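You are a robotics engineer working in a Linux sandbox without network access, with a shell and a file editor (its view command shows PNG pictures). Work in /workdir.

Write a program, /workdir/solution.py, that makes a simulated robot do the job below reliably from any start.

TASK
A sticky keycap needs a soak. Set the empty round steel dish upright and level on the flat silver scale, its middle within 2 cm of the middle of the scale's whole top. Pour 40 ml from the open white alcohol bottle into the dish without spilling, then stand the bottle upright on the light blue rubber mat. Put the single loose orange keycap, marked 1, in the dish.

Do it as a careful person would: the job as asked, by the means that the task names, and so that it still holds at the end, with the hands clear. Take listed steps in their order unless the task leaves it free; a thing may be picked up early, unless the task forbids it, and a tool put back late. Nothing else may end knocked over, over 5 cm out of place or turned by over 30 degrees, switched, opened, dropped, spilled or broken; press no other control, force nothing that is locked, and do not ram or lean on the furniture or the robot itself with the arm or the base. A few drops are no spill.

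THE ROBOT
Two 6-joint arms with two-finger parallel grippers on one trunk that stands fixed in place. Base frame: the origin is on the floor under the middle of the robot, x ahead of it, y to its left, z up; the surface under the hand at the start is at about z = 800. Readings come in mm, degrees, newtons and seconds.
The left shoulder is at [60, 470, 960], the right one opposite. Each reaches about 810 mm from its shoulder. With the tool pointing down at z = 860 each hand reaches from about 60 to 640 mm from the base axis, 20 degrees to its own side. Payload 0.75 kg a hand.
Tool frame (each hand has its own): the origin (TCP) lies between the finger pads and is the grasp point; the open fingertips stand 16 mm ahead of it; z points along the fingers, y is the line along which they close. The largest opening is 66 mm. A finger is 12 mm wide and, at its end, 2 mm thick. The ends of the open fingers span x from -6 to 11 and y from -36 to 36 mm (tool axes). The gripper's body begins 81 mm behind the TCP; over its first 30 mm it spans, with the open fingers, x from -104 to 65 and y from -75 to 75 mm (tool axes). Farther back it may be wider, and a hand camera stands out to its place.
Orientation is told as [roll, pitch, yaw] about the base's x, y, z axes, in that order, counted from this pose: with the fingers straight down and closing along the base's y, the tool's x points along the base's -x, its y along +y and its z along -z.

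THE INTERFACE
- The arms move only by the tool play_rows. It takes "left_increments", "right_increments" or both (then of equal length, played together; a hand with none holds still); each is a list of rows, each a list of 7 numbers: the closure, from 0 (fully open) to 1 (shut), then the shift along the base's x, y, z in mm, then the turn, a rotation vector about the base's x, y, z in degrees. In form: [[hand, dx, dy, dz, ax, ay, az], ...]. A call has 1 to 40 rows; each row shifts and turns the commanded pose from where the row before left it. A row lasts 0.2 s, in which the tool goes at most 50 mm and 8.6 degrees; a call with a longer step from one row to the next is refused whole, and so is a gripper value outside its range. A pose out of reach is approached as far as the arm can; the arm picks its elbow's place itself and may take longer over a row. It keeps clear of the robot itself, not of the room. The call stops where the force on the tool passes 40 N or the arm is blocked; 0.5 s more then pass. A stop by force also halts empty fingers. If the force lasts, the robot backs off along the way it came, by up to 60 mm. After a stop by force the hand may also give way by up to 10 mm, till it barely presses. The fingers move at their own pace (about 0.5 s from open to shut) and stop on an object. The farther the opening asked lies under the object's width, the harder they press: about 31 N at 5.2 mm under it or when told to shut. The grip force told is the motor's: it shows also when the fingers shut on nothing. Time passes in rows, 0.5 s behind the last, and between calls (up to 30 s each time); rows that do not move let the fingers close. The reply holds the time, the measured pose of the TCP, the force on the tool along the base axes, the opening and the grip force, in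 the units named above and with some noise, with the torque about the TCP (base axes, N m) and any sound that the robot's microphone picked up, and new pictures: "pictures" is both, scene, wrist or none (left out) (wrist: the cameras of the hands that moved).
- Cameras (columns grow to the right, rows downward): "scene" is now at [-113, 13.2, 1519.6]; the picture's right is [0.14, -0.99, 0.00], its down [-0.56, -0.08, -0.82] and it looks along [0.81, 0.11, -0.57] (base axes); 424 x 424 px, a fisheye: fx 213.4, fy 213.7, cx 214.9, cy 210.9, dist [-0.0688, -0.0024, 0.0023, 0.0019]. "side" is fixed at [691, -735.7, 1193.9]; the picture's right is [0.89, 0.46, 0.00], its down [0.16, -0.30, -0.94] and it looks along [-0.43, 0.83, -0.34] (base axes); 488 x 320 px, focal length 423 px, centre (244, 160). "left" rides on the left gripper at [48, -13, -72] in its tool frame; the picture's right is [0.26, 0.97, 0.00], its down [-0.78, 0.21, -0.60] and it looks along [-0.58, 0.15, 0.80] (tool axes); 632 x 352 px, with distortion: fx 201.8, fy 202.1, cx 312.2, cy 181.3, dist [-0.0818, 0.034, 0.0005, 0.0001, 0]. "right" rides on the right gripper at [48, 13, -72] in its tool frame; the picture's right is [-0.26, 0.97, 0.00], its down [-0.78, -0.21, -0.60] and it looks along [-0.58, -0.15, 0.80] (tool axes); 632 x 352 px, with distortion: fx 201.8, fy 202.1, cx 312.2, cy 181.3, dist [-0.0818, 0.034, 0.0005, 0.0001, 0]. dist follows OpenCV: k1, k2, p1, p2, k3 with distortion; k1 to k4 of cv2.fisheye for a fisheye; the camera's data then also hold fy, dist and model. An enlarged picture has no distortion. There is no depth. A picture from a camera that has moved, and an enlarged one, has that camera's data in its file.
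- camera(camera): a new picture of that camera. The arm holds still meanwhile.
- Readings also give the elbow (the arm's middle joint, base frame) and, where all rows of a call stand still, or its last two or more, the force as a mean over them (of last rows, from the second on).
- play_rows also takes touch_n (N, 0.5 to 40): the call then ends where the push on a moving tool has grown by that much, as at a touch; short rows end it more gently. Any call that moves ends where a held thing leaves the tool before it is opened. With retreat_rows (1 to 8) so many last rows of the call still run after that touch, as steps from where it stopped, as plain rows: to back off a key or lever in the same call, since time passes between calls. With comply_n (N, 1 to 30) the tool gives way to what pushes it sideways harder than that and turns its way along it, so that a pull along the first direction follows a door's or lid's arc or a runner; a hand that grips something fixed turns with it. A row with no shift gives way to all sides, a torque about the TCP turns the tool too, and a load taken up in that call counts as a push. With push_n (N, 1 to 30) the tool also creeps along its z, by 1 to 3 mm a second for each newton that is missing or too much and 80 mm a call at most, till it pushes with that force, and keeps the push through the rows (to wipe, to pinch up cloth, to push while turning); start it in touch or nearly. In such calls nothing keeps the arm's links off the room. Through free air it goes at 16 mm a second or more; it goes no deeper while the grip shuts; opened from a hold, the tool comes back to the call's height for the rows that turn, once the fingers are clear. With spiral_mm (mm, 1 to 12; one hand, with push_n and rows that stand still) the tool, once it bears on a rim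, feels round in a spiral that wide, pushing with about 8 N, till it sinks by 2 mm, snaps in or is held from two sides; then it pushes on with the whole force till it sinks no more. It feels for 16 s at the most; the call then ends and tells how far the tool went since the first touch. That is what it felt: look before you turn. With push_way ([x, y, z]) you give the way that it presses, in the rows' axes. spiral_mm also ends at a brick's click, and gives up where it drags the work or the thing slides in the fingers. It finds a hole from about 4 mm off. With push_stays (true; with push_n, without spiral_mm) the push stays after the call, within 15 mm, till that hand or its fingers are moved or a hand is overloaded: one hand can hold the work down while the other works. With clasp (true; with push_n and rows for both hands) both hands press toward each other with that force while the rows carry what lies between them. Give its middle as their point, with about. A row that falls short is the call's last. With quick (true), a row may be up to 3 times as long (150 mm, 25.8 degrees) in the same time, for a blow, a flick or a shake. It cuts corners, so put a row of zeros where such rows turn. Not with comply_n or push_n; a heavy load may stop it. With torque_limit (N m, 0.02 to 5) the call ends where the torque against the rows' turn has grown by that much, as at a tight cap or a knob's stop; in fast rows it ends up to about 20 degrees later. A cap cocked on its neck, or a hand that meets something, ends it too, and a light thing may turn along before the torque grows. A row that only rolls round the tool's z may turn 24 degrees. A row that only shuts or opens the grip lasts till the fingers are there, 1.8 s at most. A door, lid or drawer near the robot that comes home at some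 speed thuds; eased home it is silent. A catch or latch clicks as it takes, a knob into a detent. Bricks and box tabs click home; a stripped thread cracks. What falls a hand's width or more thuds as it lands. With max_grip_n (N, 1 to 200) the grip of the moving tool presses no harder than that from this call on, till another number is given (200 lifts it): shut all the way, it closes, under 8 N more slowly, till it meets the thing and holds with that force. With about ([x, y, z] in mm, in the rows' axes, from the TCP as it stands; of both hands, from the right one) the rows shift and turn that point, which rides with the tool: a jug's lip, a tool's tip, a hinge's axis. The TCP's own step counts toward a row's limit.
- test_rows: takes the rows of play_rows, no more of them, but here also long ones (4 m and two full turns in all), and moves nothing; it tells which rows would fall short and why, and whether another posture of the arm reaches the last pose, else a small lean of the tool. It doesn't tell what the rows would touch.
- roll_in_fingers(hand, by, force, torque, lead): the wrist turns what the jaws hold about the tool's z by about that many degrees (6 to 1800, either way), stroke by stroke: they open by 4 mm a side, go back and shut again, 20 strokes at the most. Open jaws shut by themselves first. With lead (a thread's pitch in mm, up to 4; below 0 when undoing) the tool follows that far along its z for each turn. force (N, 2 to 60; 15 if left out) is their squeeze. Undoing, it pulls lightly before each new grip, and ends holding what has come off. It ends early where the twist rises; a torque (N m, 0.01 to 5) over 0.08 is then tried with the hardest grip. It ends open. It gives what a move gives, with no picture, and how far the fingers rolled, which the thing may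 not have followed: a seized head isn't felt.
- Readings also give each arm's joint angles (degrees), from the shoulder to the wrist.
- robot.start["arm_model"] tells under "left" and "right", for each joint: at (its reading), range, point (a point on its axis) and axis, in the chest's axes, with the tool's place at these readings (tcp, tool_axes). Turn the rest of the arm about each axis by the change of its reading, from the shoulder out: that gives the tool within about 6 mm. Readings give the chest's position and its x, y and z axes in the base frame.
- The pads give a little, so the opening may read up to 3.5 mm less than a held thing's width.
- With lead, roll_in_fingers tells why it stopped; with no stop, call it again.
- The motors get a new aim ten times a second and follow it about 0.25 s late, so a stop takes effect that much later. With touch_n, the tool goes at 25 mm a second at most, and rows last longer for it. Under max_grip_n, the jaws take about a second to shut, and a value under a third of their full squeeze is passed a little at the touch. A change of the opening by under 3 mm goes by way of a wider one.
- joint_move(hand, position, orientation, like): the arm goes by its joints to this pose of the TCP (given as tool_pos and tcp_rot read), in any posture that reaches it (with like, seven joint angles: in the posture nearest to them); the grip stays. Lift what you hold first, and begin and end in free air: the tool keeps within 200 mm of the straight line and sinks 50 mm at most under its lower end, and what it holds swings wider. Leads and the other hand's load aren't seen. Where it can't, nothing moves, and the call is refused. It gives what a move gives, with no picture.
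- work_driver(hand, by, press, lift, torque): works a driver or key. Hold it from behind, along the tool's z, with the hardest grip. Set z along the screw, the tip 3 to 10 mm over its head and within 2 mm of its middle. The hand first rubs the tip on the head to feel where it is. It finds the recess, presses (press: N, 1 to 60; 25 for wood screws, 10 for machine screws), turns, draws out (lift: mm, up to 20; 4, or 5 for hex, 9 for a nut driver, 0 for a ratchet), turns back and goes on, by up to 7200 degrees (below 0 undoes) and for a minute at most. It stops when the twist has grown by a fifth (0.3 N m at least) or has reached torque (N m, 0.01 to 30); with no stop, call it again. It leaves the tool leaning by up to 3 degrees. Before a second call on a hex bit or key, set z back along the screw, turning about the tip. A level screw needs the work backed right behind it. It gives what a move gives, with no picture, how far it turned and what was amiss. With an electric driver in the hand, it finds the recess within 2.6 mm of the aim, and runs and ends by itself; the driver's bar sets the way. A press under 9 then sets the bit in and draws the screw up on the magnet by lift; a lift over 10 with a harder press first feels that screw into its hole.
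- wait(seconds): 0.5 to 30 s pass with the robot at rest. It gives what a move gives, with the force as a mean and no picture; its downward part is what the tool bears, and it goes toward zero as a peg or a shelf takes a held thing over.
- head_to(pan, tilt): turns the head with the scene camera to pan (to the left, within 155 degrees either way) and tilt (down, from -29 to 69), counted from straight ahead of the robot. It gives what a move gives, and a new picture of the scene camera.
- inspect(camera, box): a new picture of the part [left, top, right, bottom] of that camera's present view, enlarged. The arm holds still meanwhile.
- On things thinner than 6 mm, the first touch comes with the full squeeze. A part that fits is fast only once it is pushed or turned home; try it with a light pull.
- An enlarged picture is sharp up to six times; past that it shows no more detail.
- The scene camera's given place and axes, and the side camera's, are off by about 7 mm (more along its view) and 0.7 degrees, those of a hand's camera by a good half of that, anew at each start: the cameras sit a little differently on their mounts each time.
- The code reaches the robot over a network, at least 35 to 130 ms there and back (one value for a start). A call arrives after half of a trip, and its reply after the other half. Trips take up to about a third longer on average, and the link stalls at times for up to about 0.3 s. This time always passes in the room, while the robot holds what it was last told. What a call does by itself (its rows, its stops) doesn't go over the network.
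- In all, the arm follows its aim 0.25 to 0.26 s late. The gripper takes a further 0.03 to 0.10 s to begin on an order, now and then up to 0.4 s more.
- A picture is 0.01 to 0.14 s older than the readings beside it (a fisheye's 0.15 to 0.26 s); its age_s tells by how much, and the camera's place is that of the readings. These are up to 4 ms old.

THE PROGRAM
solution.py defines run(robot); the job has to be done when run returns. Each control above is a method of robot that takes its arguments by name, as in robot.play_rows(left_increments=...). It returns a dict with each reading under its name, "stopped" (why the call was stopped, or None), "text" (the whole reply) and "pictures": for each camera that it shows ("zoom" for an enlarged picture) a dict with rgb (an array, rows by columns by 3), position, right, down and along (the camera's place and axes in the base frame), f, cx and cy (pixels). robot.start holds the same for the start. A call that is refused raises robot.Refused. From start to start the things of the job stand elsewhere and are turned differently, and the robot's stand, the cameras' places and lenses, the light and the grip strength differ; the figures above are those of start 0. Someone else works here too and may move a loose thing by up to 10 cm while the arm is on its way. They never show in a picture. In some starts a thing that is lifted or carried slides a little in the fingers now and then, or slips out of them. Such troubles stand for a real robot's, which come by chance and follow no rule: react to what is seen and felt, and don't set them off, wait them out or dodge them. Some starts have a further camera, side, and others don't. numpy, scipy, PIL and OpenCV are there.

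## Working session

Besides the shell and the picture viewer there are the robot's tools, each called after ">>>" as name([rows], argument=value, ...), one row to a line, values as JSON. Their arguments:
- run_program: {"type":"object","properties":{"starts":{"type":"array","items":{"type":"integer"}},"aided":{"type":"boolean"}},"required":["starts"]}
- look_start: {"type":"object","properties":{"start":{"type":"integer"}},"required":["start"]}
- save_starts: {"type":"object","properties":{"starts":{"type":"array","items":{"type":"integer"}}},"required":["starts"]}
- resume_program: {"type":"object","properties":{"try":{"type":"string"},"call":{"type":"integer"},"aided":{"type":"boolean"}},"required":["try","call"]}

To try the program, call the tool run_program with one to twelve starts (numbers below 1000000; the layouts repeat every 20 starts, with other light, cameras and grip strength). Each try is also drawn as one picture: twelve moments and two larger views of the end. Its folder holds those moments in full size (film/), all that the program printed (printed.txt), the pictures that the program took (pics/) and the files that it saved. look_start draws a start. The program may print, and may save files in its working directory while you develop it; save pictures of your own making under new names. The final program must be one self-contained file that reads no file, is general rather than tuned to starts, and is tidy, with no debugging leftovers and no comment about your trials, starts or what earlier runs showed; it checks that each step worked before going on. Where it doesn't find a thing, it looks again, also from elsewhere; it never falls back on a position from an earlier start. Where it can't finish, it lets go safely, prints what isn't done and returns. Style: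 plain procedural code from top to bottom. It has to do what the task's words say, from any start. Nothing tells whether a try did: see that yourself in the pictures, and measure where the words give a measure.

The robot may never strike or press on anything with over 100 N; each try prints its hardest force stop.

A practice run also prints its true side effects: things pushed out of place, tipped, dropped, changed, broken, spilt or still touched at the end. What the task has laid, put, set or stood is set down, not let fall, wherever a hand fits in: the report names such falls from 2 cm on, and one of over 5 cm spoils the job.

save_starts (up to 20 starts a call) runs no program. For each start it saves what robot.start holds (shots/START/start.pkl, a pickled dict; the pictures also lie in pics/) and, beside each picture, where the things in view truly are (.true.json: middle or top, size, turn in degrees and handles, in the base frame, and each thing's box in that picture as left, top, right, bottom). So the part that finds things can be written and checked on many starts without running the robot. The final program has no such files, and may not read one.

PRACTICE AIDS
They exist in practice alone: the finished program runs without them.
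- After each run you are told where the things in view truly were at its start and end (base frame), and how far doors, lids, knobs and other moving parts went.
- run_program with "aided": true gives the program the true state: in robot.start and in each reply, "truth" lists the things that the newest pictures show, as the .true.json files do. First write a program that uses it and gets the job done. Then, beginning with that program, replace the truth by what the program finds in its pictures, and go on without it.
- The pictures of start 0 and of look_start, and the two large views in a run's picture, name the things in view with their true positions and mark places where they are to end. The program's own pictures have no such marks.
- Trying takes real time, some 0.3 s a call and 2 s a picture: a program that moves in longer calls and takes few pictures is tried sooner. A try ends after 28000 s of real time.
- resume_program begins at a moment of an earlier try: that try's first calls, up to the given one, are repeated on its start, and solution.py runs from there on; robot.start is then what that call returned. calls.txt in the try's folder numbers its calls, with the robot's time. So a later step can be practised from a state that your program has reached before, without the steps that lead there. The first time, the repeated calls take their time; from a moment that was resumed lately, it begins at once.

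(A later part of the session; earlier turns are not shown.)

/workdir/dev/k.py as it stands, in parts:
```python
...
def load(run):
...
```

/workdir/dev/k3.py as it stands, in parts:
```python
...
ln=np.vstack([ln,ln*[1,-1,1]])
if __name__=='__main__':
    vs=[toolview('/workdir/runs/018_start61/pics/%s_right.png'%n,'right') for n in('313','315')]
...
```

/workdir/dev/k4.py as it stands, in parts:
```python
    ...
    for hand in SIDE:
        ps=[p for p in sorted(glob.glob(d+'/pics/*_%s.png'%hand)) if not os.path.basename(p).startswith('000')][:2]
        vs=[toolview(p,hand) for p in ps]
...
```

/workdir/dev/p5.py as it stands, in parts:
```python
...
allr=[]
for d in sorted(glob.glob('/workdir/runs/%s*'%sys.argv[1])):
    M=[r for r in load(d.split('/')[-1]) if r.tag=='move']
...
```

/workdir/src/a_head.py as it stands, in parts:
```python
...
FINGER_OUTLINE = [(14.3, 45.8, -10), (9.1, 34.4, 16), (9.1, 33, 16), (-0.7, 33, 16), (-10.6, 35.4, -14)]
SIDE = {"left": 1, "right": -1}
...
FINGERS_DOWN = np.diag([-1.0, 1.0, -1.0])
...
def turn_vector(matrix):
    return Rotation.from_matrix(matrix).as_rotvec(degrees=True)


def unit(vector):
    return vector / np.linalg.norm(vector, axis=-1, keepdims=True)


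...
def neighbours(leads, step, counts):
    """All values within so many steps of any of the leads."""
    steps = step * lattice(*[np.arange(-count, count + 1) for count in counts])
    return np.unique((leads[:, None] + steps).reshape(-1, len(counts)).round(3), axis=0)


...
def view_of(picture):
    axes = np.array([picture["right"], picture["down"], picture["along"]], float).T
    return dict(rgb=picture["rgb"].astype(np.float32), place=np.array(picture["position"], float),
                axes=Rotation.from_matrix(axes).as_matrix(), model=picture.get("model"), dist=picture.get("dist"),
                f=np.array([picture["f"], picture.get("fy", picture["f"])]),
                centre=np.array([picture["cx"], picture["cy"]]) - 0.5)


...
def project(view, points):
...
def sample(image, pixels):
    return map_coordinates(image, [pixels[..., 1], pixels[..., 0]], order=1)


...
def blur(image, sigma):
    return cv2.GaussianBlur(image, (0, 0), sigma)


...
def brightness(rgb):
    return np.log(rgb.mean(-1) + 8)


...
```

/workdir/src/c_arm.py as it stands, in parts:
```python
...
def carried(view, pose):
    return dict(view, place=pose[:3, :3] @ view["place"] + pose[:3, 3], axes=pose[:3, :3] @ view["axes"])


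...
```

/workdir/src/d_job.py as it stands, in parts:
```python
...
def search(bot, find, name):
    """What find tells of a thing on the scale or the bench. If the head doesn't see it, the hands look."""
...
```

View /workdir/dev/o.png

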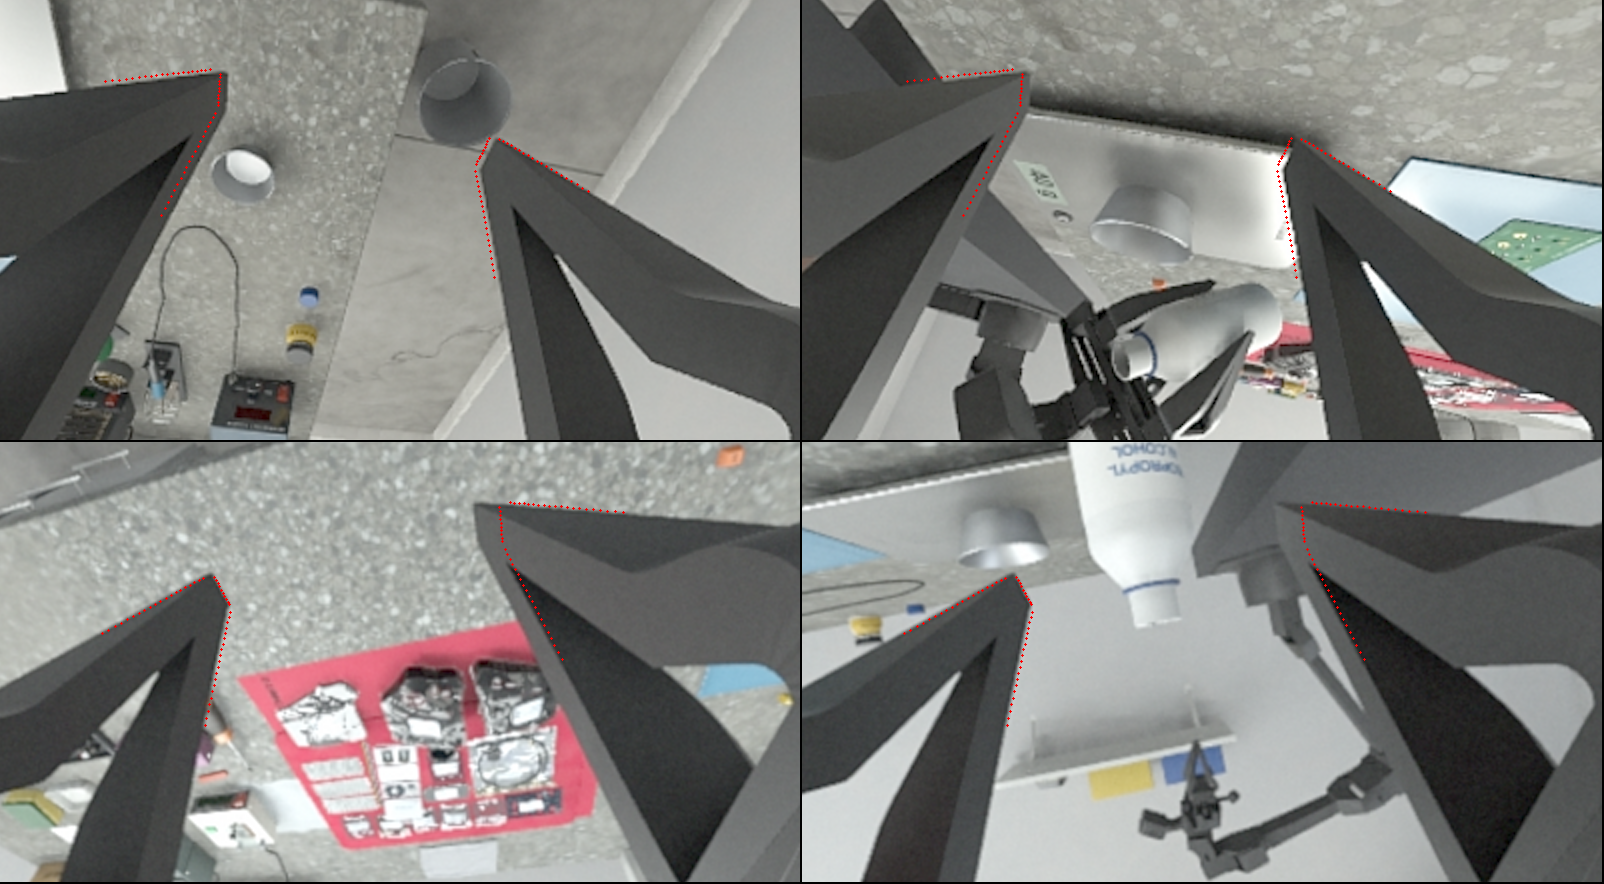

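```bash
cd /workdir && python3 - <<'EOF'
exec(open('/workdir/dev/k.py').read())
np.set_printoptions(precision=2)
for run in ['028_start99','028_start96']:
  R=load(run)
  for hand in ('left','right'):
    L=[r for r in R if r.tag=='look' and r.hand==hand]
    print(run,hand)
    for r in L[::len(L)//7]:
        v=carried(r.view,np.linalg.inv(r.pose))
        print('  ',v['place'],turn_vector(v['axes']),'tool',turn_vector(r.read[:3,:3]@FINGERS_DOWN).round())
EOF
cat runs/028_start99/pics/002_left.json; echo; cat runs/028_start99/pics/005_right.json; grep mount runs/028_start99/log.txt
```

```text
028_start99 left
   [ 51.42 -11.37 -70.88] [-31.07 -23.94  72.43] tool [-10. -10.  79.]
   [ 51.3  -11.27 -70.62] [-31.13 -23.94  72.44] tool [-15. -10.  81.]
   [ 51.24 -11.29 -70.92] [-31.08 -23.93  72.42] tool [-15.  -9.  70.]
   [ 51.05 -11.61 -71.02] [-31.16 -24.    72.41] tool [-16.  -7.  54.]
   [ 51.26 -11.66 -70.74] [-31.1  -24.03  72.35] tool [-16.  -6.  47.]
   [ 49.41 -10.2  -70.66] [-31.2  -24.01  72.47] tool [-28. -14. -98.]
   [ 49.41 -10.33 -70.64] [-31.24 -23.98  72.47] tool [-28. -14. -98.]
028_start99 right
   [ 44.68  13.05 -66.01] [-25.63 -33.27 100.76] tool [ 47. -40.  90.]
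   [ 44.82  13.26 -66.01] [-25.65 -33.3  100.75] tool [ 47. -44.  84.]
   [ 44.97  13.22 -65.82] [-25.68 -33.2  100.78] tool [ 45. -46.  81.]
   [ 44.71  13.59 -66.17] [-25.66 -33.34 100.77] tool [ 39. -46.  71.]
   [ 44.73  13.33 -66.09] [-25.73 -33.26 100.75] tool [ 33. -49.  61.]
   [ 44.96  14.06 -66.57] [-25.67 -33.42 100.75] tool [  0. -28.  -3.]
   [ 44.99  13.91 -65.94] [-25.7  -33.48 100.71] tool [  0. -30.  -5.]
   [ 44.88  13.64 -66.34] [-25.66 -33.31 100.74] tool [  8. -28.  43.]
028_start96 left
   [ 43.02 -13.12 -65.12] [-31.07 -23.86  72.5 ] tool [-12.  -7.  53.]
   [ 42.75 -12.54 -64.98] [-31.13 -23.81  72.45] tool [-16.  -6.  63.]
   [ 42.67 -12.56 -65.16] [-31.04 -23.84  72.47] tool [-16.  -5.  62.]
   [ 42.72 -13.11 -65.28] [-31.05 -23.9   72.48] tool [-16.  -4.  53.]
   [ 42.55 -13.42 -65.21] [-31.09 -23.88  72.48] tool [-16.  -3.  41.]
   [ 42.76 -12.99 -64.9 ] [-31.04 -23.91  72.49] tool [-17.  -2.  38.]
   [ 40.15 -11.87 -64.49] [-31.11 -24.16  72.48] tool [-24. -13. -99.]
   [ 39.96 -11.77 -64.51] [-31.18 -24.11  72.5 ] tool [-25. -13. -99.]
   [ 40.36 -13.05 -64.75] [-31.09 -24.06  72.39] tool [-16. -27. -62.]
028_start96 right
   [ 48.11  14.69 -74.91] [-25.5  -33.34 100.84] tool [ 34. -48.  61.]
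   [ 48.21  14.37 -74.79] [-25.53 -33.3  100.86] tool [ 36. -48.  68.]
   [ 48.58  14.61 -74.83] [-25.55 -33.37 100.9 ] tool [ 45. -42.  85.]
   [ 48.06  14.72 -74.84] [-25.57 -33.36 100.85] tool [ 38. -43.  74.]
   [ 48.08  14.73 -75.13] [-25.6  -33.26 100.85] tool [ 32. -47.  60.]
   [ 47.89  14.82 -75.17] [-25.53 -33.36 100.78] tool [ -2. -30.   3.]
   [ 48.16  14.8  -74.73] [-25.63 -33.31 100.82] tool [  9. -27.  42.]
   [ 48.43  14.52 -74.95] [-25.58 -33.31 100.85] tool [ 14. -26.  60.]
{"position": [201.9, 468.8, 1197.7], "right": [-0.2581, 0.966, -0.0142], "down": [0.7761, 0.216, 0.5925], "along": [0.5755, 0.1419, -0.8055], "f": 201.8, "cx": 312.2, "cy": 181.3, "fy": 202.1, "dist": [-0.0818, 0.034, 0.0005, 0.0001, 0], "model": "radial", "age_s": 0.035}
{"position": [201.0, -469.0, 1202.5], "right": [0.2573, 0.9662, 0.015], "down": [0.7712, -0.2147, 0.5992], "along": [0.5822, -0.1425, -0.8005], "f": 201.8, "cx": 312.2, "cy": 181.3, "fy": 202.1, "dist": [-0.0818, 0.034, 0.0005, 0.0001, 0], "model": "radial", "age_s": 0.02}left mount [2.2 2.2 2. ] 0.79
right mount [-2.8  0.8  6.4] 0.66
```

```bash
cd /workdir && cat > dev/m3.py <<'EOF'
exec(open('/workdir/dev/k.py').read())
import json
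corners=np.array(FINGER_OUTLINE)
edges=np.vstack([np.linspace(corners[i],corners[i+1],n+2)[1:-1] for i,n in [(0,20),(2,10),(3,20)]])
def own(f,hand):
    j=json.load(open(f.replace('.png','.json'))); j['rgb']=cv2.imread(f)[...,::-1]; v=view_of(j)
    s=SIDE[hand]; ax=np.array([[0.2588*s,0.9659,0],[-0.7765,0.208*s,-0.5948],[-0.5745,0.1539*s,0.8039]]).T
    return dict(v,place=np.array([48,-13.*s,-72]),axes=Rotation.from_matrix(ax).as_matrix())
def ms(views,mode):
    leads=np.zeros((1,3))
    for sigma,step,count in [(2.5,2,8),(1.5,0.8,2),(0.8,0.2,2)]:
        tries,scores=neighbours(leads,step,[count]*3),0
        for view in views:
            g=view['rgb'].mean(-1)
            level={'log':lambda:brightness(view['rgb'])/0.6,'lin':lambda:g/np.median(g[:150])/0.5,'sqrt':lambda:np.sqrt(g/np.median(g[:150]))/0.3}[mode]()
            level=blur(level.astype(np.float32),sigma)
            for side in (1,-1):
                pixels=project(view,edges*[1,side,1]-tries[:,None])
                outward=unit(np.gradient(pixels,axis=1))[...,::-1]*[-side,side]*sigma
                scores+=np.tanh(sample(level,pixels+outward)-sample(level,pixels-outward)).mean(1)/2/len(views)
        leads=tries[np.argsort(-scores)[:40]]
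    return leads[0],scores.max()
if __name__=='__main__':
  for d in sorted(glob.glob('/workdir/runs/%s*'%sys.argv[1])):
    for hand in SIDE:
        f=sorted(glob.glob(d+'/pics/*_%s.png'%hand),key=lambda s:int(s.split('/')[-1].split('_')[0]))[:2]
        V=[own(x,hand) for x in f]
        res=[ms(V[1:],'log'),ms(V[1:],'lin'),ms(V[:1],'lin'),ms(V,'lin')]
        dev=max(np.linalg.norm(r[0]-res[-1][0]) for r in res)
        print(d[-3:],hand[0],*['%s %.2f'%r for r in res],'<<<<' if dev>2 else '',flush=True)
EOF
export OMP_NUM_THREADS=1; python3 dev/m3.py 028 > /tmp/a.txt & python3 dev/m3.py 027 > /tmp/b.txt; wait; cat /tmp/a.txt /tmp/b.txt
```

```text
100 l [0.  2.2 4.6] 0.71 [0.2 2.2 3.8] 0.66 [0.2 2.2 3.8] 0.72 [0.2 2.2 3.8] 0.69 
100 r [ 5.2 -1.6  0.4] 0.74 [ 5.2 -1.6  0. ] 0.69 [ 5.2 -1.6  0. ] 0.70 [ 5.2 -1.6  0. ] 0.70 
101 l [ 0.6 -1.8 -5.2] 0.71 [ 0.8 -1.8 -6. ] 0.65 [ 0.8 -1.8 -6. ] 0.73 [ 0.8 -1.8 -6. ] 0.69 
101 r [ 1.8 -1.4  2.6] 0.73 [ 2.  -1.4  2.2] 0.69 [ 2.  -1.4  2.2] 0.73 [ 2.  -1.4  2.2] 0.71 
103 l [-3.6 -0.2  4. ] 0.70 [-3.6 -0.2  3.8] 0.64 [-3.6 -0.2  3.8] 0.73 [-3.6 -0.2  3.8] 0.68 
103 r [ 4.4  1.2 -6. ] 0.72 [ 4.6  1.2 -6.8] 0.69 [ 4.6  1.2 -6.8] 0.71 [ 4.6  1.2 -6.8] 0.70 
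104 l [ 4.8 -3.6 -7. ] 0.73 [ 4.8 -3.6 -7.4] 0.65 [ 4.8 -3.6 -7.4] 0.69 [ 4.8 -3.6 -7.4] 0.67 
104 r [4.  3.4 1.2] 0.70 [4.2 3.4 0.4] 0.65 [4.2 3.4 0.6] 0.71 [4.2 3.4 0.4] 0.68 
107 l [-2.6  1.6  0.8] 0.70 [-2.6  1.6  0.4] 0.64 [-2.6  1.6  0.8] 0.76 [-2.6  1.6  0.6] 0.70 
107 r [ 5.6 -2.2 -6. ] 0.70 [ 5.6 -2.2 -6.6] 0.65 [ 5.8 -2.2 -6.8] 0.67 [ 5.6 -2.2 -6.6] 0.66 
109 l [ 1.4  1.4 -4. ] 0.76 [ 1.4  1.4 -4.2] 0.70 [ 1.4  1.4 -4.2] 0.74 [ 1.4  1.4 -4.2] 0.72 
109 r [-1.  -2.   0.6] 0.71 [-1.  -2.   0.2] 0.65 [-1. -2.  0.] 0.78 [-1.  -2.   0.2] 0.71 
t94 l [ 1.   3.8 -5.8] 0.66 [ 1.   3.8 -6.4] 0.62 [ 1.   3.8 -6.4] 0.73 [ 1.   3.8 -6.4] 0.67 
t94 r [-1.6  2.4 -0.6] 0.76 [-1.4  2.4 -1.2] 0.74 [-1.4  2.4 -1.2] 0.81 [-1.4  2.4 -1.2] 0.77 
t95 l [-0.2 -0.4 -0.8] 0.72 [ 0.  -0.4 -1.6] 0.65 [-0.2 -0.4 -1.2] 0.74 [ 0.  -0.4 -1.6] 0.69 
t95 r [6.6 0.8 1.8] 0.66 [6.8 0.8 0.8] 0.60 [6.8 0.8 0.8] 0.65 [6.8 0.8 0.8] 0.63 
t96 l [-6.  -0.8  6. ] 0.69 [-6.  -0.8  5.6] 0.64 [-6.  -0.8  5.6] 0.68 [-6.  -0.8  5.6] 0.66 
t96 r [ 0.2  2.2 -3.6] 0.72 [ 0.2  2.2 -3.8] 0.67 [ 0.2  2.2 -4. ] 0.71 [ 0.2  2.2 -4. ] 0.69 
t97 l [ 1.2 -1.8 -0.8] 0.73 [ 1.4 -1.8 -1.6] 0.69 [ 1.4 -1.8 -1.4] 0.79 [ 1.4 -1.8 -1.4] 0.74 
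t97 r [-2.2  1.   5. ] 0.71 [-2.2  1.   4.6] 0.66 [-2.2  0.8  4.8] 0.75 [-2.2  1.   4.6] 0.70 
t98 l [ 5.6 -0.8  3.2] 0.70 [ 5.6 -0.8  2.8] 0.61 [ 5.6 -0.8  2.6] 0.59 [ 5.6 -0.8  2.6] 0.60 
t98 r [-1.   2.6 -0.2] 0.68 [-0.8  2.6 -1. ] 0.65 [-1.   2.4 -0.4] 0.79 [-0.8  2.6 -1. ] 0.72 
t99 l [1.6 1.  0.8] 0.79 [1.6 1.  0.6] 0.76 [1.6 1.  0.6] 0.79 [1.6 1.  0.6] 0.77 
t99 r [-1.2  4.  -1.6] 0.67 [-1.2  4.  -1.8] 0.66 [-1.2  4.  -1.6] 0.60 [-1.2  4.  -1.8] 0.63 
t82 l [ 3.2  0.6 -0.2] 0.78 [ 3.2  0.6 -0.6] 0.70 [ 3.2  0.6 -0.6] 0.67 [ 3.2  0.6 -0.6] 0.69 
t82 r [-0.4  0.4  6. ] 0.72 [-0.4  0.4  5.8] 0.68 [-0.4  0.2  6.2] 0.75 [-0.4  0.4  6. ] 0.71 
t83 l [-1.4  1.2  5.2] 0.67 [-1.4  1.2  4.6] 0.59 [-1.4  1.2  4.6] 0.67 [-1.4  1.2  4.6] 0.63 
t83 r [ 1.6 -1.   0.6] 0.67 [ 1.6 -1.   0. ] 0.64 [ 1.8 -1.  -0.2] 0.67 [ 1.6 -1.   0. ] 0.66 
t84 l [ 1.6 -3.2 -5.4] 0.73 [ 1.6 -3.2 -5.8] 0.66 [ 1.6 -3.2 -6. ] 0.68 [ 1.6 -3.2 -5.8] 0.67 
t84 r [ 6.   0.8 -7.2] 0.78 [ 6.   0.8 -7.4] 0.75 [ 6.   0.8 -7.2] 0.85 [ 6.   0.8 -7.2] 0.80 
t85 l [ 6.  -2.4 -1.4] 0.74 [ 6.2 -2.4 -2.2] 0.67 [ 6.2 -2.4 -2.2] 0.76 [ 6.2 -2.4 -2.2] 0.72 
t85 r [ 1.8  0.2 -3.2] 0.63 [ 2.   0.2 -4.2] 0.58 [ 2.   0.2 -4.2] 0.71 [ 2.   0.2 -4.2] 0.64 
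t86 l [-0.6  2.6  4.4] 0.79 [-0.6  2.6  4.2] 0.74 [-0.6  2.6  4.2] 0.79 [-0.6  2.6  4.2] 0.77 
t86 r [ 0.6 -3.2  2. ] 0.75 [ 0.6 -3.2  1.6] 0.70 [ 0.6 -3.2  1.6] 0.72 [ 0.6 -3.2  1.6] 0.71 
t87 l [-1.8  0.2 -2.8] 0.72 [-1.8  0.2 -3.2] 0.66 [-1.8  0.2 -3.2] 0.65 [-1.8  0.2 -3.2] 0.66 
t87 r [ 2.2  2.4 -1.2] 0.73 [ 2.2  2.4 -1.6] 0.69 [ 2.2  2.4 -1.6] 0.79 [ 2.2  2.4 -1.6] 0.74 
t88 l [-1.  -0.2 -1.2] 0.70 [-0.8 -0.2 -1.8] 0.63 [-1.  -0.2 -1.6] 0.71 [-0.8 -0.4 -2. ] 0.67 
t88 r [ 0.4 -5.2 -1.4] 0.72 [ 0.4 -5.2 -1.8] 0.68 [ 0.4 -5.2 -1.8] 0.68 [ 0.4 -5.2 -1.8] 0.68 
t89 l [-0.2  6.4 -0.6] 0.74 [-0.2  6.2 -1. ] 0.67 [-0.2  6.4 -1. ] 0.76 [-0.2  6.2 -1. ] 0.72 
t89 r [ 2.8  5.8 -3.4] 0.77 [ 2.8  5.8 -3.6] 0.71 [ 2.8  5.8 -3.6] 0.83 [ 2.8  5.8 -3.6] 0.77 
t90 l [ 3.   1.  -8.6] 0.72 [ 3.  1. -9.] 0.65 [ 3.  1. -9.] 0.70 [ 3.  1. -9.] 0.67 
t90 r [-2.4  0.   5. ] 0.68 [-2.4  0.   4.6] 0.63 [-2.4  0.   4.6] 0.66 [-2.4  0.   4.6] 0.64 
t91 l [0.8 1.2 0.8] 0.72 [0.8 1.2 0.4] 0.67 [0.8 1.2 0.4] 0.73 [0.8 1.2 0.4] 0.70 
t91 r [ 3.4  1.8 -4.2] 0.72 [ 3.6  1.8 -5. ] 0.68 [ 3.4  1.6 -4.4] 0.70 [ 3.6  1.8 -4.8] 0.69 
t92 l [-3.6  1.8 12.8] 0.72 [-3.6  1.8 12.6] 0.65 [-3.6  1.8 12.6] 0.71 [-3.6  1.8 12.6] 0.68 
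t92 r [-0.6 -0.4 -2. ] 0.67 [-0.4 -0.4 -2.8] 0.63 [-0.4 -0.4 -2.8] 0.63 [-0.4 -0.4 -2.8] 0.63 
t93 l [-6.2 -0.8  2. ] 0.68 [-6.2 -0.8  1.6] 0.63 [-6.2 -0.8  1.6] 0.73 [-6.2 -0.8  1.6] 0.68 
t93 r [ 0.8 -3.6 -2.8] 0.74 [ 0.8 -3.6 -3.2] 0.70 [ 0.8 -3.8 -2.8] 0.75 [ 0.8 -3.8 -3. ] 0.72 
```

```bash
cd /workdir && cat runs/02[78]*/log.txt | grep -E '^(left|right) t ' | grep -v '^$' | sed 's/.* F \[\([^]]*\)\].*/\1/' | awk '{print $3}' | sort -n | awk '{a[NR]=$1} END{print NR,a[int(NR*.5)],a[int(NR*.9)],a[int(NR*.99)],a[int(NR*.995)],a[NR]}'; for d in runs/02[78]*; do grep -E '^(left|right) t ' $d/log.txt | python3 -c "
import sys,re
o=[]
for l in sys.stdin:
    F=list(map(float,re.search(r'F \[(.*?)\]',l).group(1).split())); m=list(map(float,re.search(r'miss \[(.*?)\]',l).group(1).split())); to=re.search(r'to \[(.*?)\]',l).group(1).split()
    if F[2]>13: o.append('%.0fN z%s dz%.0f w%s'%(F[2],to[2][:3],m[2],l.split(' w ')[1][:2]))
print('$d'[-3:],*o[:9],sep=' | ')"; done; n=$(grep -n 'METER end \[303' runs/028_start98/log.txt | cut -d: -f1); sed -n "$((n-26)),$((n+3))p" runs/028_start98/log.txt | grep -v 'check dish near' | cut -c1-175
```

```text
2991 2.2 6.8 10.2 21.1 33.9
t82
t83
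t84
t85
t86
t87
t88
t89
t90
t91
t92
t93
100
101
103
104
107
109
t94
t95
t96
t97
t98
t99 | 16N z819 dz4 w27 | 18N z819 dz4 w27 | 24N z819 dz4 w27 | 31N z819 dz4 w27 | 32N z819 dz4 w27 | 16N z819 dz5 w28 | 20N z819 dz5 w28 | 22N z819 dz5 w27 | 27N z819 dz5 w27
check dish [-1.5 -4.2  0. ] 0.78
right t 287.90 rows 3 to [410.1  99.  872. ] miss [-1.  -0.9 -2.3 -0.2  0.3 -0. ] F [11.9 32.2 -6.7] j [ 68.  55.  48. -45.  59. -21.] w 44.20 
in hand [16.7  1.1 65. ] -41.50 0.76 true None shift [-0.4 -0.   0.3] False
left look [ 0.  0. -0. -0.  0. -0.] offset [4.5 7.7 1.1] [-2.1 -0.5 -3.2]
watch [-1.2  0.3  2.4 -0.8 -0.7 -0.4] 0.48 est [ 52.1 -38.9 881.2] 66.63 true None 0
check dish [-1.2 -4.2  0. ] 0.64
right t 292.30 rows 2 to [411.   97.5 868.2] miss [ 0.2 -2.2  1.5 -0.1  0.1  0. ] F [1.  2.8 3.8] j [ 68.  56.  49. -48.  59. -20.] w 44.20 
in hand [16.6  1.1 65.1] -42.00 0.76 true None shift [-0.4 -0.   0.3] False
left look [ 0.1  0.2  0.3  0.  -0.   0. ] offset [4.6 7.9 1.4] [-2.2 -0.4 -3.2]
watch [ 0.2  1.3 -1.5  0.6  0.4  0.7] 0.46 est [ 54.7 -41.8 879.1] 68.62 true None 0
check dish [-1.2 -4.   0. ] 0.63
right t 297.00 rows 3 to [411.8  96.8 868.1] miss [-1.1  1.2  0.6  0.4 -0.2  0.2] F [ -9.3 -25.6   1.4] j [ 69.  57.  48. -51.  61. -20.] w 44.20 
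in hand [16.6  1.1 65.1] -42.00 0.76 true None shift [0. 0. 0.] False
left look [ 0.  0. -0. -0.  0. -0.] offset [4.6 7.9 1.3] [-2.1 -0.5 -3.2]
watch [-1.4  0.2  1.1 -0.4 -0.  -1. ] 0.49 est [ 53.2 -38.  880.1] 72.22 true None 0
check dish [-1. -4.  0.] 0.58
right t 301.60 rows 3 to [412.6  96.3 869.1] miss [ 0.9  0.2  1.1 -0.  -0.1 -0.1] F [3.3 7.1 1.6] j [ 69.  57.  49. -54.  60. -19.] w 44.20 
in hand [17.1  1.1 65.1] -42.00 0.76 true None shift [ 0.4  0.  -0.3] False
left look [-0.  -0.   0.1  0.  -0.   0. ] offset [4.6 7.9 1.4] [-2.1 -0.4 -3.2]
watch [-0.3  1.2  0.3 -0.3 -0.2 -0.4] 0.51 est [ 55.9 -39.3 881.1] 75.44 true None 0
check dish [-0.8 -6.   0. ] 0.62
METER end [303] 303.70
right t 309.00 rows 11 to [402.3 104.3 892.7] miss [ 0.5  0.9 -2.1  0.5  0.9 -1. ] F [ 5.5 13.  -7.2] j [ 64.  49.  53. -26.  52. -28.] w 44.20 
right t 314.00 rows 21 to [423.7  88.6 907.1] miss [-1.3  2.1  3.6 -0.5  0.9 -2.7] F [-6.9 -5.1  1.7] j [ 47.  47.  55.  41.  51. -62.] w 44.20 
POURED 0
```

```bash
cd /workdir && ls && wc -l src/*.py && cat src/a_head.py
```

```text
dev
pics
runs
shots
solution.py
src
start0
  319 src/a_head.py
  258 src/b_find.py
  230 src/c_arm.py
  503 src/d_job.py
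   16 src/z_debug.py
 1326 total
"""Soak a keycap: dish on the scale, 40 ml of alcohol into it, bottle on the mat, keycap in the dish.

The head camera maps the bench. The hand cameras find their own true places on that map by the
bench's speckles, which corrects the arms' readings. The scale's display meters the pour.
Lengths are in mm and angles in degrees. A pose is a 4 x 4 matrix in the base frame.
"""
import contextlib
import itertools
import time
from types import SimpleNamespace

import cv2
import numpy as np
from scipy.ndimage import map_coordinates
from scipy.optimize import least_squares
from scipy.spatial.transform import Rotation

STEPS = ["set the dish on the scale", "pour 40 ml", "stand the bottle on the mat", "put the keycap in the dish"]
GRAMS_TO_POUR = 40 * 0.786  # isopropyl alcohol
GRAMS_A_DEGREE = 4.7  # what leaves the bottle as it tips further

BENCH = 800.0
SCALE_TOP = BENCH + 18
SCALE_SIZE = (217.0, 167.8)
DISPLAY_AT, DISPLAY_SIZE, DIGITS_AT = -85.5, (24.0, 61.0), -83.5
DIGIT_SHAPES = [
    "  .++.     ..+.     .++.     ..+.       .+.   .++++.    ..+.   .++++++.   .++.     .++.  ",
    " .#++#+   .+##.    +#++#+   +#++#+     .##+   +#++++   .+++#+  .+#####.  +#++#+   +#++#+ ",
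    " ++. +#.  +++#.   .++. +#. .++  +#.    +##+   #+       +#. ++      .+#. .#+  +#. .#+ .+#.",
    ".#+  +#.  . +#.    ..  +#.  .   +#.   +++#+  .#+..    .#+          .#.   #+  +#. .#+  +#.",
    ".#+  .#.    +#.       .##     .+#+   .#..#+  .#####.  .#++++.     .#+    .#++#+  .#+  +#+",
    ".#+  .#+    +#.      .##.     +##.   ++ .#+  .++++##. .##++##.    +#.    .####+   +#++##+",
    ".#+  +#.    +#.     .##.      ..+#. +#...#+.      +#+ .#+  +#+   .#+    .#+  +#.  .++++#+",
    ".#+  +#.    +#.    .#+.    ...  +#+ +######+  .   .#+ .#+  .#+   +#+    .#+  .#+      +#.",
    " +#..##    .+#+.  .##+.... .#+..+#+ ....+#+. .#+..+#.  +#..+#.   +#.    .#+  +#+  ++..## ",
    " .####.  .+#####+ .######+  +####+.     .#+   +####+   .####+    ##.     +##+#+.  +####. ",
    "  .++.    .......  .......   .++.        ..    .++.     ..+.     ..       .++.     .+..  ",
]
MAT_TOP = BENCH + 3
DISH_RADIUS, DISH_HEIGHT, DISH_FLOOR, DISH_FLARE = 35.3, 30.0, 3.0, 15.0
BOTTLE_HEIGHT, BOTTLE_WAIST, BOTTLE_RADIUS, NECK_RADIUS = 128.0, 60.0, 25.0, 11.0
RING_HEIGHT, RING_RADIUS = 111.0, 12.8
BOTTLE_PROFILE = [(6, 25), (88, 25), (96, 23), (109, 13.8), (113, 11), (127, 11)]
KEY_CORNERS = np.array([(x, y, z) for half, z in [(9, 0), (6.5, 9)] for x in (-half, half) for y in (-half, half)])
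KEY_TILTS = UPRIGHT, ON_ITS_SIDE, UPSIDE_DOWN = 0.0, 105.0, 180.0  # how the keycap can rest
FINGER_OUTLINE = [(14.3, 45.8, -10), (9.1, 34.4, 16), (9.1, 33, 16), (-0.7, 33, 16), (-10.6, 35.4, -14)]

SIDE = {"left": 1, "right": -1}
UPPER_ARM, FOREARM, HAND_LENGTH, UPPER_ARM_LEAN = 305.8, 300.0, 200.0, 11.23
JOINT_RANGE = np.array([[-175, -104, 32, -175, 2, -175], [175, 70, 178, 175, 126, 175]])  # the elbow stays bent
FULL_OPENING, FINGER_MIDDLE, FINGER_END = 66.0, 3.0, 16.0
FAST, STEADY, SLOW = 36.0, 20.0, 8.0  # mm a row

# For each thing: the distances at which the hand looks on its way, its opening then, its squeeze in newtons,
# the least and most opening of a good grip, and the gap that is kept under the carried thing.
GRIPS = {
    "dish": SimpleNamespace(stages=(90, 35, 0), wide=26, squeeze=200, least=1.2, most=9, gap=20),
    "bottle": SimpleNamespace(stages=(130, 65, 0), wide=FULL_OPENING, squeeze=200, least=36, most=54, gap=14),
    "keycap": SimpleNamespace(stages=(80, 30, 0), wide=28, squeeze=12, least=6, most=26, gap=14),
}

MAP_BOX = (170.0, -540.0, 790.0, 580.0)
MAP_STEP = 0.8
UP = np.array([0.0, 0.0, 1.0])
NOWHERE = np.full(3, np.inf)
FINGERS_DOWN = np.diag([-1.0, 1.0, -1.0])


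# ---------------------------------------------------------------- geometry

def turn(vector):
    """The matrix of a rotation vector."""
    return cv2.Rodrigues(np.radians(np.asarray(vector, float)))[0]


def turn_vector(matrix):
    return Rotation.from_matrix(matrix).as_rotvec(degrees=True)


def unit(vector):
    return vector / np.linalg.norm(vector, axis=-1, keepdims=True)


def heading(angle):
    """The level direction at this angle from the base's x."""
    angle = np.radians(angle)
    return np.stack([np.cos(angle), np.sin(angle), 0 * angle], -1)


def bearing(vector):
    return np.degrees(np.arctan2(vector[1], vector[0]))


def at(point, height):
    return np.array([point[0], point[1], height], float)


def apart(a, b):
    """The level distance of two points."""
    return float(np.hypot(a[0] - b[0], a[1] - b[1]))


def pose_of(place, axes=np.eye(3)):
    pose = np.eye(4)
    pose[:3, :3], pose[:3, 3] = axes, place
    return pose


def moved(pose, shift):
    return pose_of(pose[:3, 3] + shift, pose[:3, :3])


def backed(pose, distance):
    return moved(pose, -distance * pose[:3, 2])


def step_between(start, end):
    """The shift and the turn that lead from one pose to another."""
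    return np.r_[end[:3, 3] - start[:3, 3], turn_vector(end[:3, :3] @ start[:3, :3].T)]


def aim(azimuth, lean, roll=0):
    """The tool's axes: rolled about the vertical, then leant so that the fingers point toward azimuth."""
    return turn(UP * azimuth) @ turn([0, -lean, 0]) @ turn(UP * roll) @ FINGERS_DOWN


def lattice(*axes):
    return np.array(list(itertools.product(*axes)), float)


def neighbours(leads, step, counts):
    """All values within so many steps of any of the leads."""
    steps = step * lattice(*[np.arange(-count, count + 1) for count in counts])
    return np.unique((leads[:, None] + steps).reshape(-1, len(counts)).round(3), axis=0)


# ---------------------------------------------------------------- cameras

def view_of(picture):
    axes = np.array([picture["right"], picture["down"], picture["along"]], float).T
    return dict(rgb=picture["rgb"].astype(np.float32), place=np.array(picture["position"], float),
                axes=Rotation.from_matrix(axes).as_matrix(), model=picture.get("model"), dist=picture.get("dist"),
                f=np.array([picture["f"], picture.get("fy", picture["f"])]),
                centre=np.array([picture["cx"], picture["cy"]]) - 0.5)


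def shifted(view, error):
    """The view with its camera shifted by error[:3] and turned by error[3:]."""
    return dict(view, place=view["place"] + error[:3], axes=turn(error[3:]) @ view["axes"])


def project(view, points):
    local = (np.asarray(points, float) - view["place"]) @ view["axes"]
    xy = local[..., :2] / np.maximum(local[..., 2:], 1e-3)
    k = view["dist"]
    if view["model"] == "fisheye":
        r = np.linalg.norm(xy, axis=-1, keepdims=True) + 1e-9
        t = np.arctan(r)
        xy = xy * t * (1 + k[0] * t ** 2 + k[1] * t ** 4 + k[2] * t ** 6 + k[3] * t ** 8) / r
    elif view["model"] == "radial":
        x, y = np.clip(xy[..., 0], -4, 4), np.clip(xy[..., 1], -4, 4)
        rr = x * x + y * y
        gain = 1 + k[0] * rr + k[1] * rr ** 2 + k[4] * rr ** 3
        xy = np.stack([x * gain + 2 * k[2] * x * y + k[3] * (rr + 2 * x * x),
                       y * gain + 2 * k[3] * x * y + k[2] * (rr + 2 * y * y)], -1)
    return xy * view["f"] + view["centre"]


def rays(view, pixels):
    xy = (np.asarray(pixels, float) - view["centre"]) / view["f"]
    if view["model"] == "radial":
        xy = cv2.undistortPointsIter(xy.reshape(-1, 1, 2), np.eye(3), np.array(view["dist"], float), None, None,
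                                     (cv2.TERM_CRITERIA_COUNT, 15, 0)).reshape(xy.shape)
    return np.concatenate([xy, np.ones_like(xy[..., :1])], -1) @ view["axes"].T


def on_level(view, directions, height):
    """Where rays of this view meet a level plane."""
    return view["place"] + directions * (height - view["place"][2]) / np.minimum(directions[..., 2:], -1e-3)


def sample(image, pixels):
    return map_coordinates(image, [pixels[..., 1], pixels[..., 0]], order=1)


def inside(view, pixels):
    """How many pixels these places lie within the picture's border."""
    rows, columns = view["rgb"].shape[:2]
    return np.minimum(pixels, [columns - 1, rows - 1] - pixels).min(-1)


def paint(views, points):
    """The colours that the views show at a 2-D array of points; black where none sees them."""
    total, weights = np.zeros(points.shape, np.float32), np.zeros(points.shape[:2], np.float32)
    for view in views:
        pixels = project(view, points).astype(np.float32)
        weight = np.clip(inside(view, pixels), 0, 30).astype(np.float32)
        total += cv2.remap(view["rgb"], pixels, None, cv2.INTER_LINEAR) * weight[..., None]
        weights += weight
    return total / np.maximum(weights, 1e-6)[..., None]


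def from_above(views, height, box=MAP_BOX, step=MAP_STEP):
    """A level plane as seen from above (rows along x, columns along y), and each pixel's place."""
    x, y = np.meshgrid(np.arange(box[0], box[2], step), np.arange(box[1], box[3], step), indexing="ij")
    points = np.dstack([x, y, np.full_like(x, height)])
    return paint(views, points), points


def around(point, reach):
    return point[0] - reach, point[1] - reach, point[0] + reach, point[1] + reach


def blur(image, sigma):
    return cv2.GaussianBlur(image, (0, 0), sigma)


def correlate(image, kernel):
    return cv2.filter2D(image, -1, kernel, borderType=cv2.BORDER_CONSTANT)


def brightness(rgb):
    return np.log(rgb.mean(-1) + 8)


def slopes(image, sigma):
    image = blur(image, sigma)
    return cv2.Sobel(image, cv2.CV_32F, 1, 0) / 8, cv2.Sobel(image, cv2.CV_32F, 0, 1) / 8


def edge_field(rgb, sigma):
    """Edges of either sign as a complex field: twice their angle, and a strength of up to 1."""
    gx, gy = slopes(np.log(rgb + 8), sigma)
    field = ((gx + 1j * gy) ** 2).mean(-1)
    return field / (np.abs(field) + (0.02 / sigma) ** 2)


def outline_score(field, pixels):
    """How well lines (..., points, 2) lie on edges of their own direction, from -1 to 1."""
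    along = np.gradient(pixels, axis=-2)
    along = along[..., 0] + 1j * along[..., 1]
    return -(sample(field, pixels) * np.conj(along) ** 2 / (np.abs(along) ** 2 + 1e-9)).real.mean(-1)


def best_view(views, point):
    return max(views, key=lambda view: inside(view, project(view, point)))


# ---------------------------------------------------------------- where the cameras truly are

def speckles(grey):
    level = np.log(grey + 8)
    return blur(level, 0.7) - blur(level, 4)


def expected_picture(view, bench_map):
    """The mapped bench top as this view should show it."""
    rows, columns = view["rgb"].shape[:2]
    coarse = np.dstack(np.meshgrid(np.arange(columns // 2), np.arange(rows // 2))) * 2 + 0.5
    directions = cv2.resize(rays(view, coarse), (2 * columns, 2 * rows))
    cells = (on_level(view, directions, BENCH)[..., 1::-1] - MAP_BOX[1::-1]) / MAP_STEP
    fine = cv2.remap(bench_map, cells.astype(np.float32), None, cv2.INTER_LINEAR)
    return cv2.resize(fine, (columns, rows), interpolation=cv2.INTER_AREA)


def match_patches(expected, seen, reach, half, least):
    """Pairs of pixels where a patch of the expected picture is found in the seen one."""
    pattern, padded = speckles(expected), np.pad(speckles(seen), reach)
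    pairs = []
    for y in range(half, seen.shape[0] - half - 1, 14):
        for x in range(half, seen.shape[1] - half - 1, 14):
            window = np.s_[y - half:y + half + 1, x - half:x + half + 1]
            if expected[window].min() < 5 or pattern[window].std() < 0.012:
                continue
            area = padded[y - half:y + half + 1 + 2 * reach, x - half:x + half + 1 + 2 * reach]
            fit = cv2.matchTemplate(area, pattern[window], cv2.TM_CCOEFF_NORMED)
            _, peak, _, (i, j) = cv2.minMaxLoc(fit)
            if peak > least and 0 < i < 2 * reach and 0 < j < 2 * reach:
                dx = (fit[j, i - 1] - fit[j, i + 1]) / (2 * (fit[j, i - 1] + fit[j, i + 1] - 2 * peak) - 1e-9)
                dy = (fit[j - 1, i] - fit[j + 1, i]) / (2 * (fit[j - 1, i] + fit[j + 1, i] - 2 * peak) - 1e-9)
                pairs.append((x, y, x + i - reach + dx, y + j - reach + dy))
    return np.array(pairs).reshape(-1, 4)


def locate_view(view, bench_map):
    """The view with its camera where the bench's speckles put it, or None."""
    error, seen = np.zeros(6), view["rgb"].mean(-1)
    for reach, half, least in [(45, 12, 0.45), (7, 10, 0.55), (3, 10, 0.6)]:
        guess = shifted(view, error)
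        pairs = match_patches(expected_picture(guess, bench_map), seen, reach, half, least)
        if len(pairs) < 12:
            return None
        points, pixels = on_level(guess, rays(guess, pairs[:, :2]), BENCH), pairs[:, 2:]
        flat = rays(dict(view, axes=np.eye(3)), pixels)[:, :2]
        homography, agree = cv2.findHomography(points[:, :2], flat, cv2.RANSAC, 0.012 if reach > 7 else 0.006,
                                               maxIters=5000)
        if homography is None:
            return None
        points, pixels = points[agree[:, 0] > 0], pixels[agree[:, 0] > 0]
        error = least_squares(lambda e: np.r_[(project(shifted(view, e), points) - pixels).ravel(),
                                              e[:3] / 60, e[3:] / 15], error, loss="soft_l1", f_scale=0.5).x
    misses = np.linalg.norm(project(shifted(view, error), points) - pixels, axis=1)
    plausible = np.linalg.norm(error[:3]) < 70 and np.linalg.norm(error[3:]) < 14
    return shifted(view, error) if plausible and (misses < 0.8).sum() >= 25 else None


def mount_shift(view):
    """How far a hand camera sits from its given place, by the open fingers' outlines, and the fit's quality."""
    corners = np.array(FINGER_OUTLINE)
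    edges = np.vstack([np.linspace(corners[i], corners[i + 1], n + 2)[1:-1] for i, n in [(0, 20), (2, 10), (3, 20)]])
    leads = np.zeros((1, 3))
    for sigma, step, count in [(2.5, 2, 8), (1.5, 0.8, 2), (0.8, 0.2, 2)]:
        level, tries, scores = blur(brightness(view["rgb"]), sigma), neighbours(leads, step, [count] * 3), 0
        for side in (1, -1):
            pixels = project(view, edges * [1, side, 1] - tries[:, None])
            outward = unit(np.gradient(pixels, axis=1))[..., ::-1] * [-side, side] * sigma
            scores += np.tanh((sample(level, pixels + outward) - sample(level, pixels - outward)) / 0.6).mean(1) / 2
        leads = tries[np.argsort(-scores)[:40]]
    return leads[0], scores.max()
```

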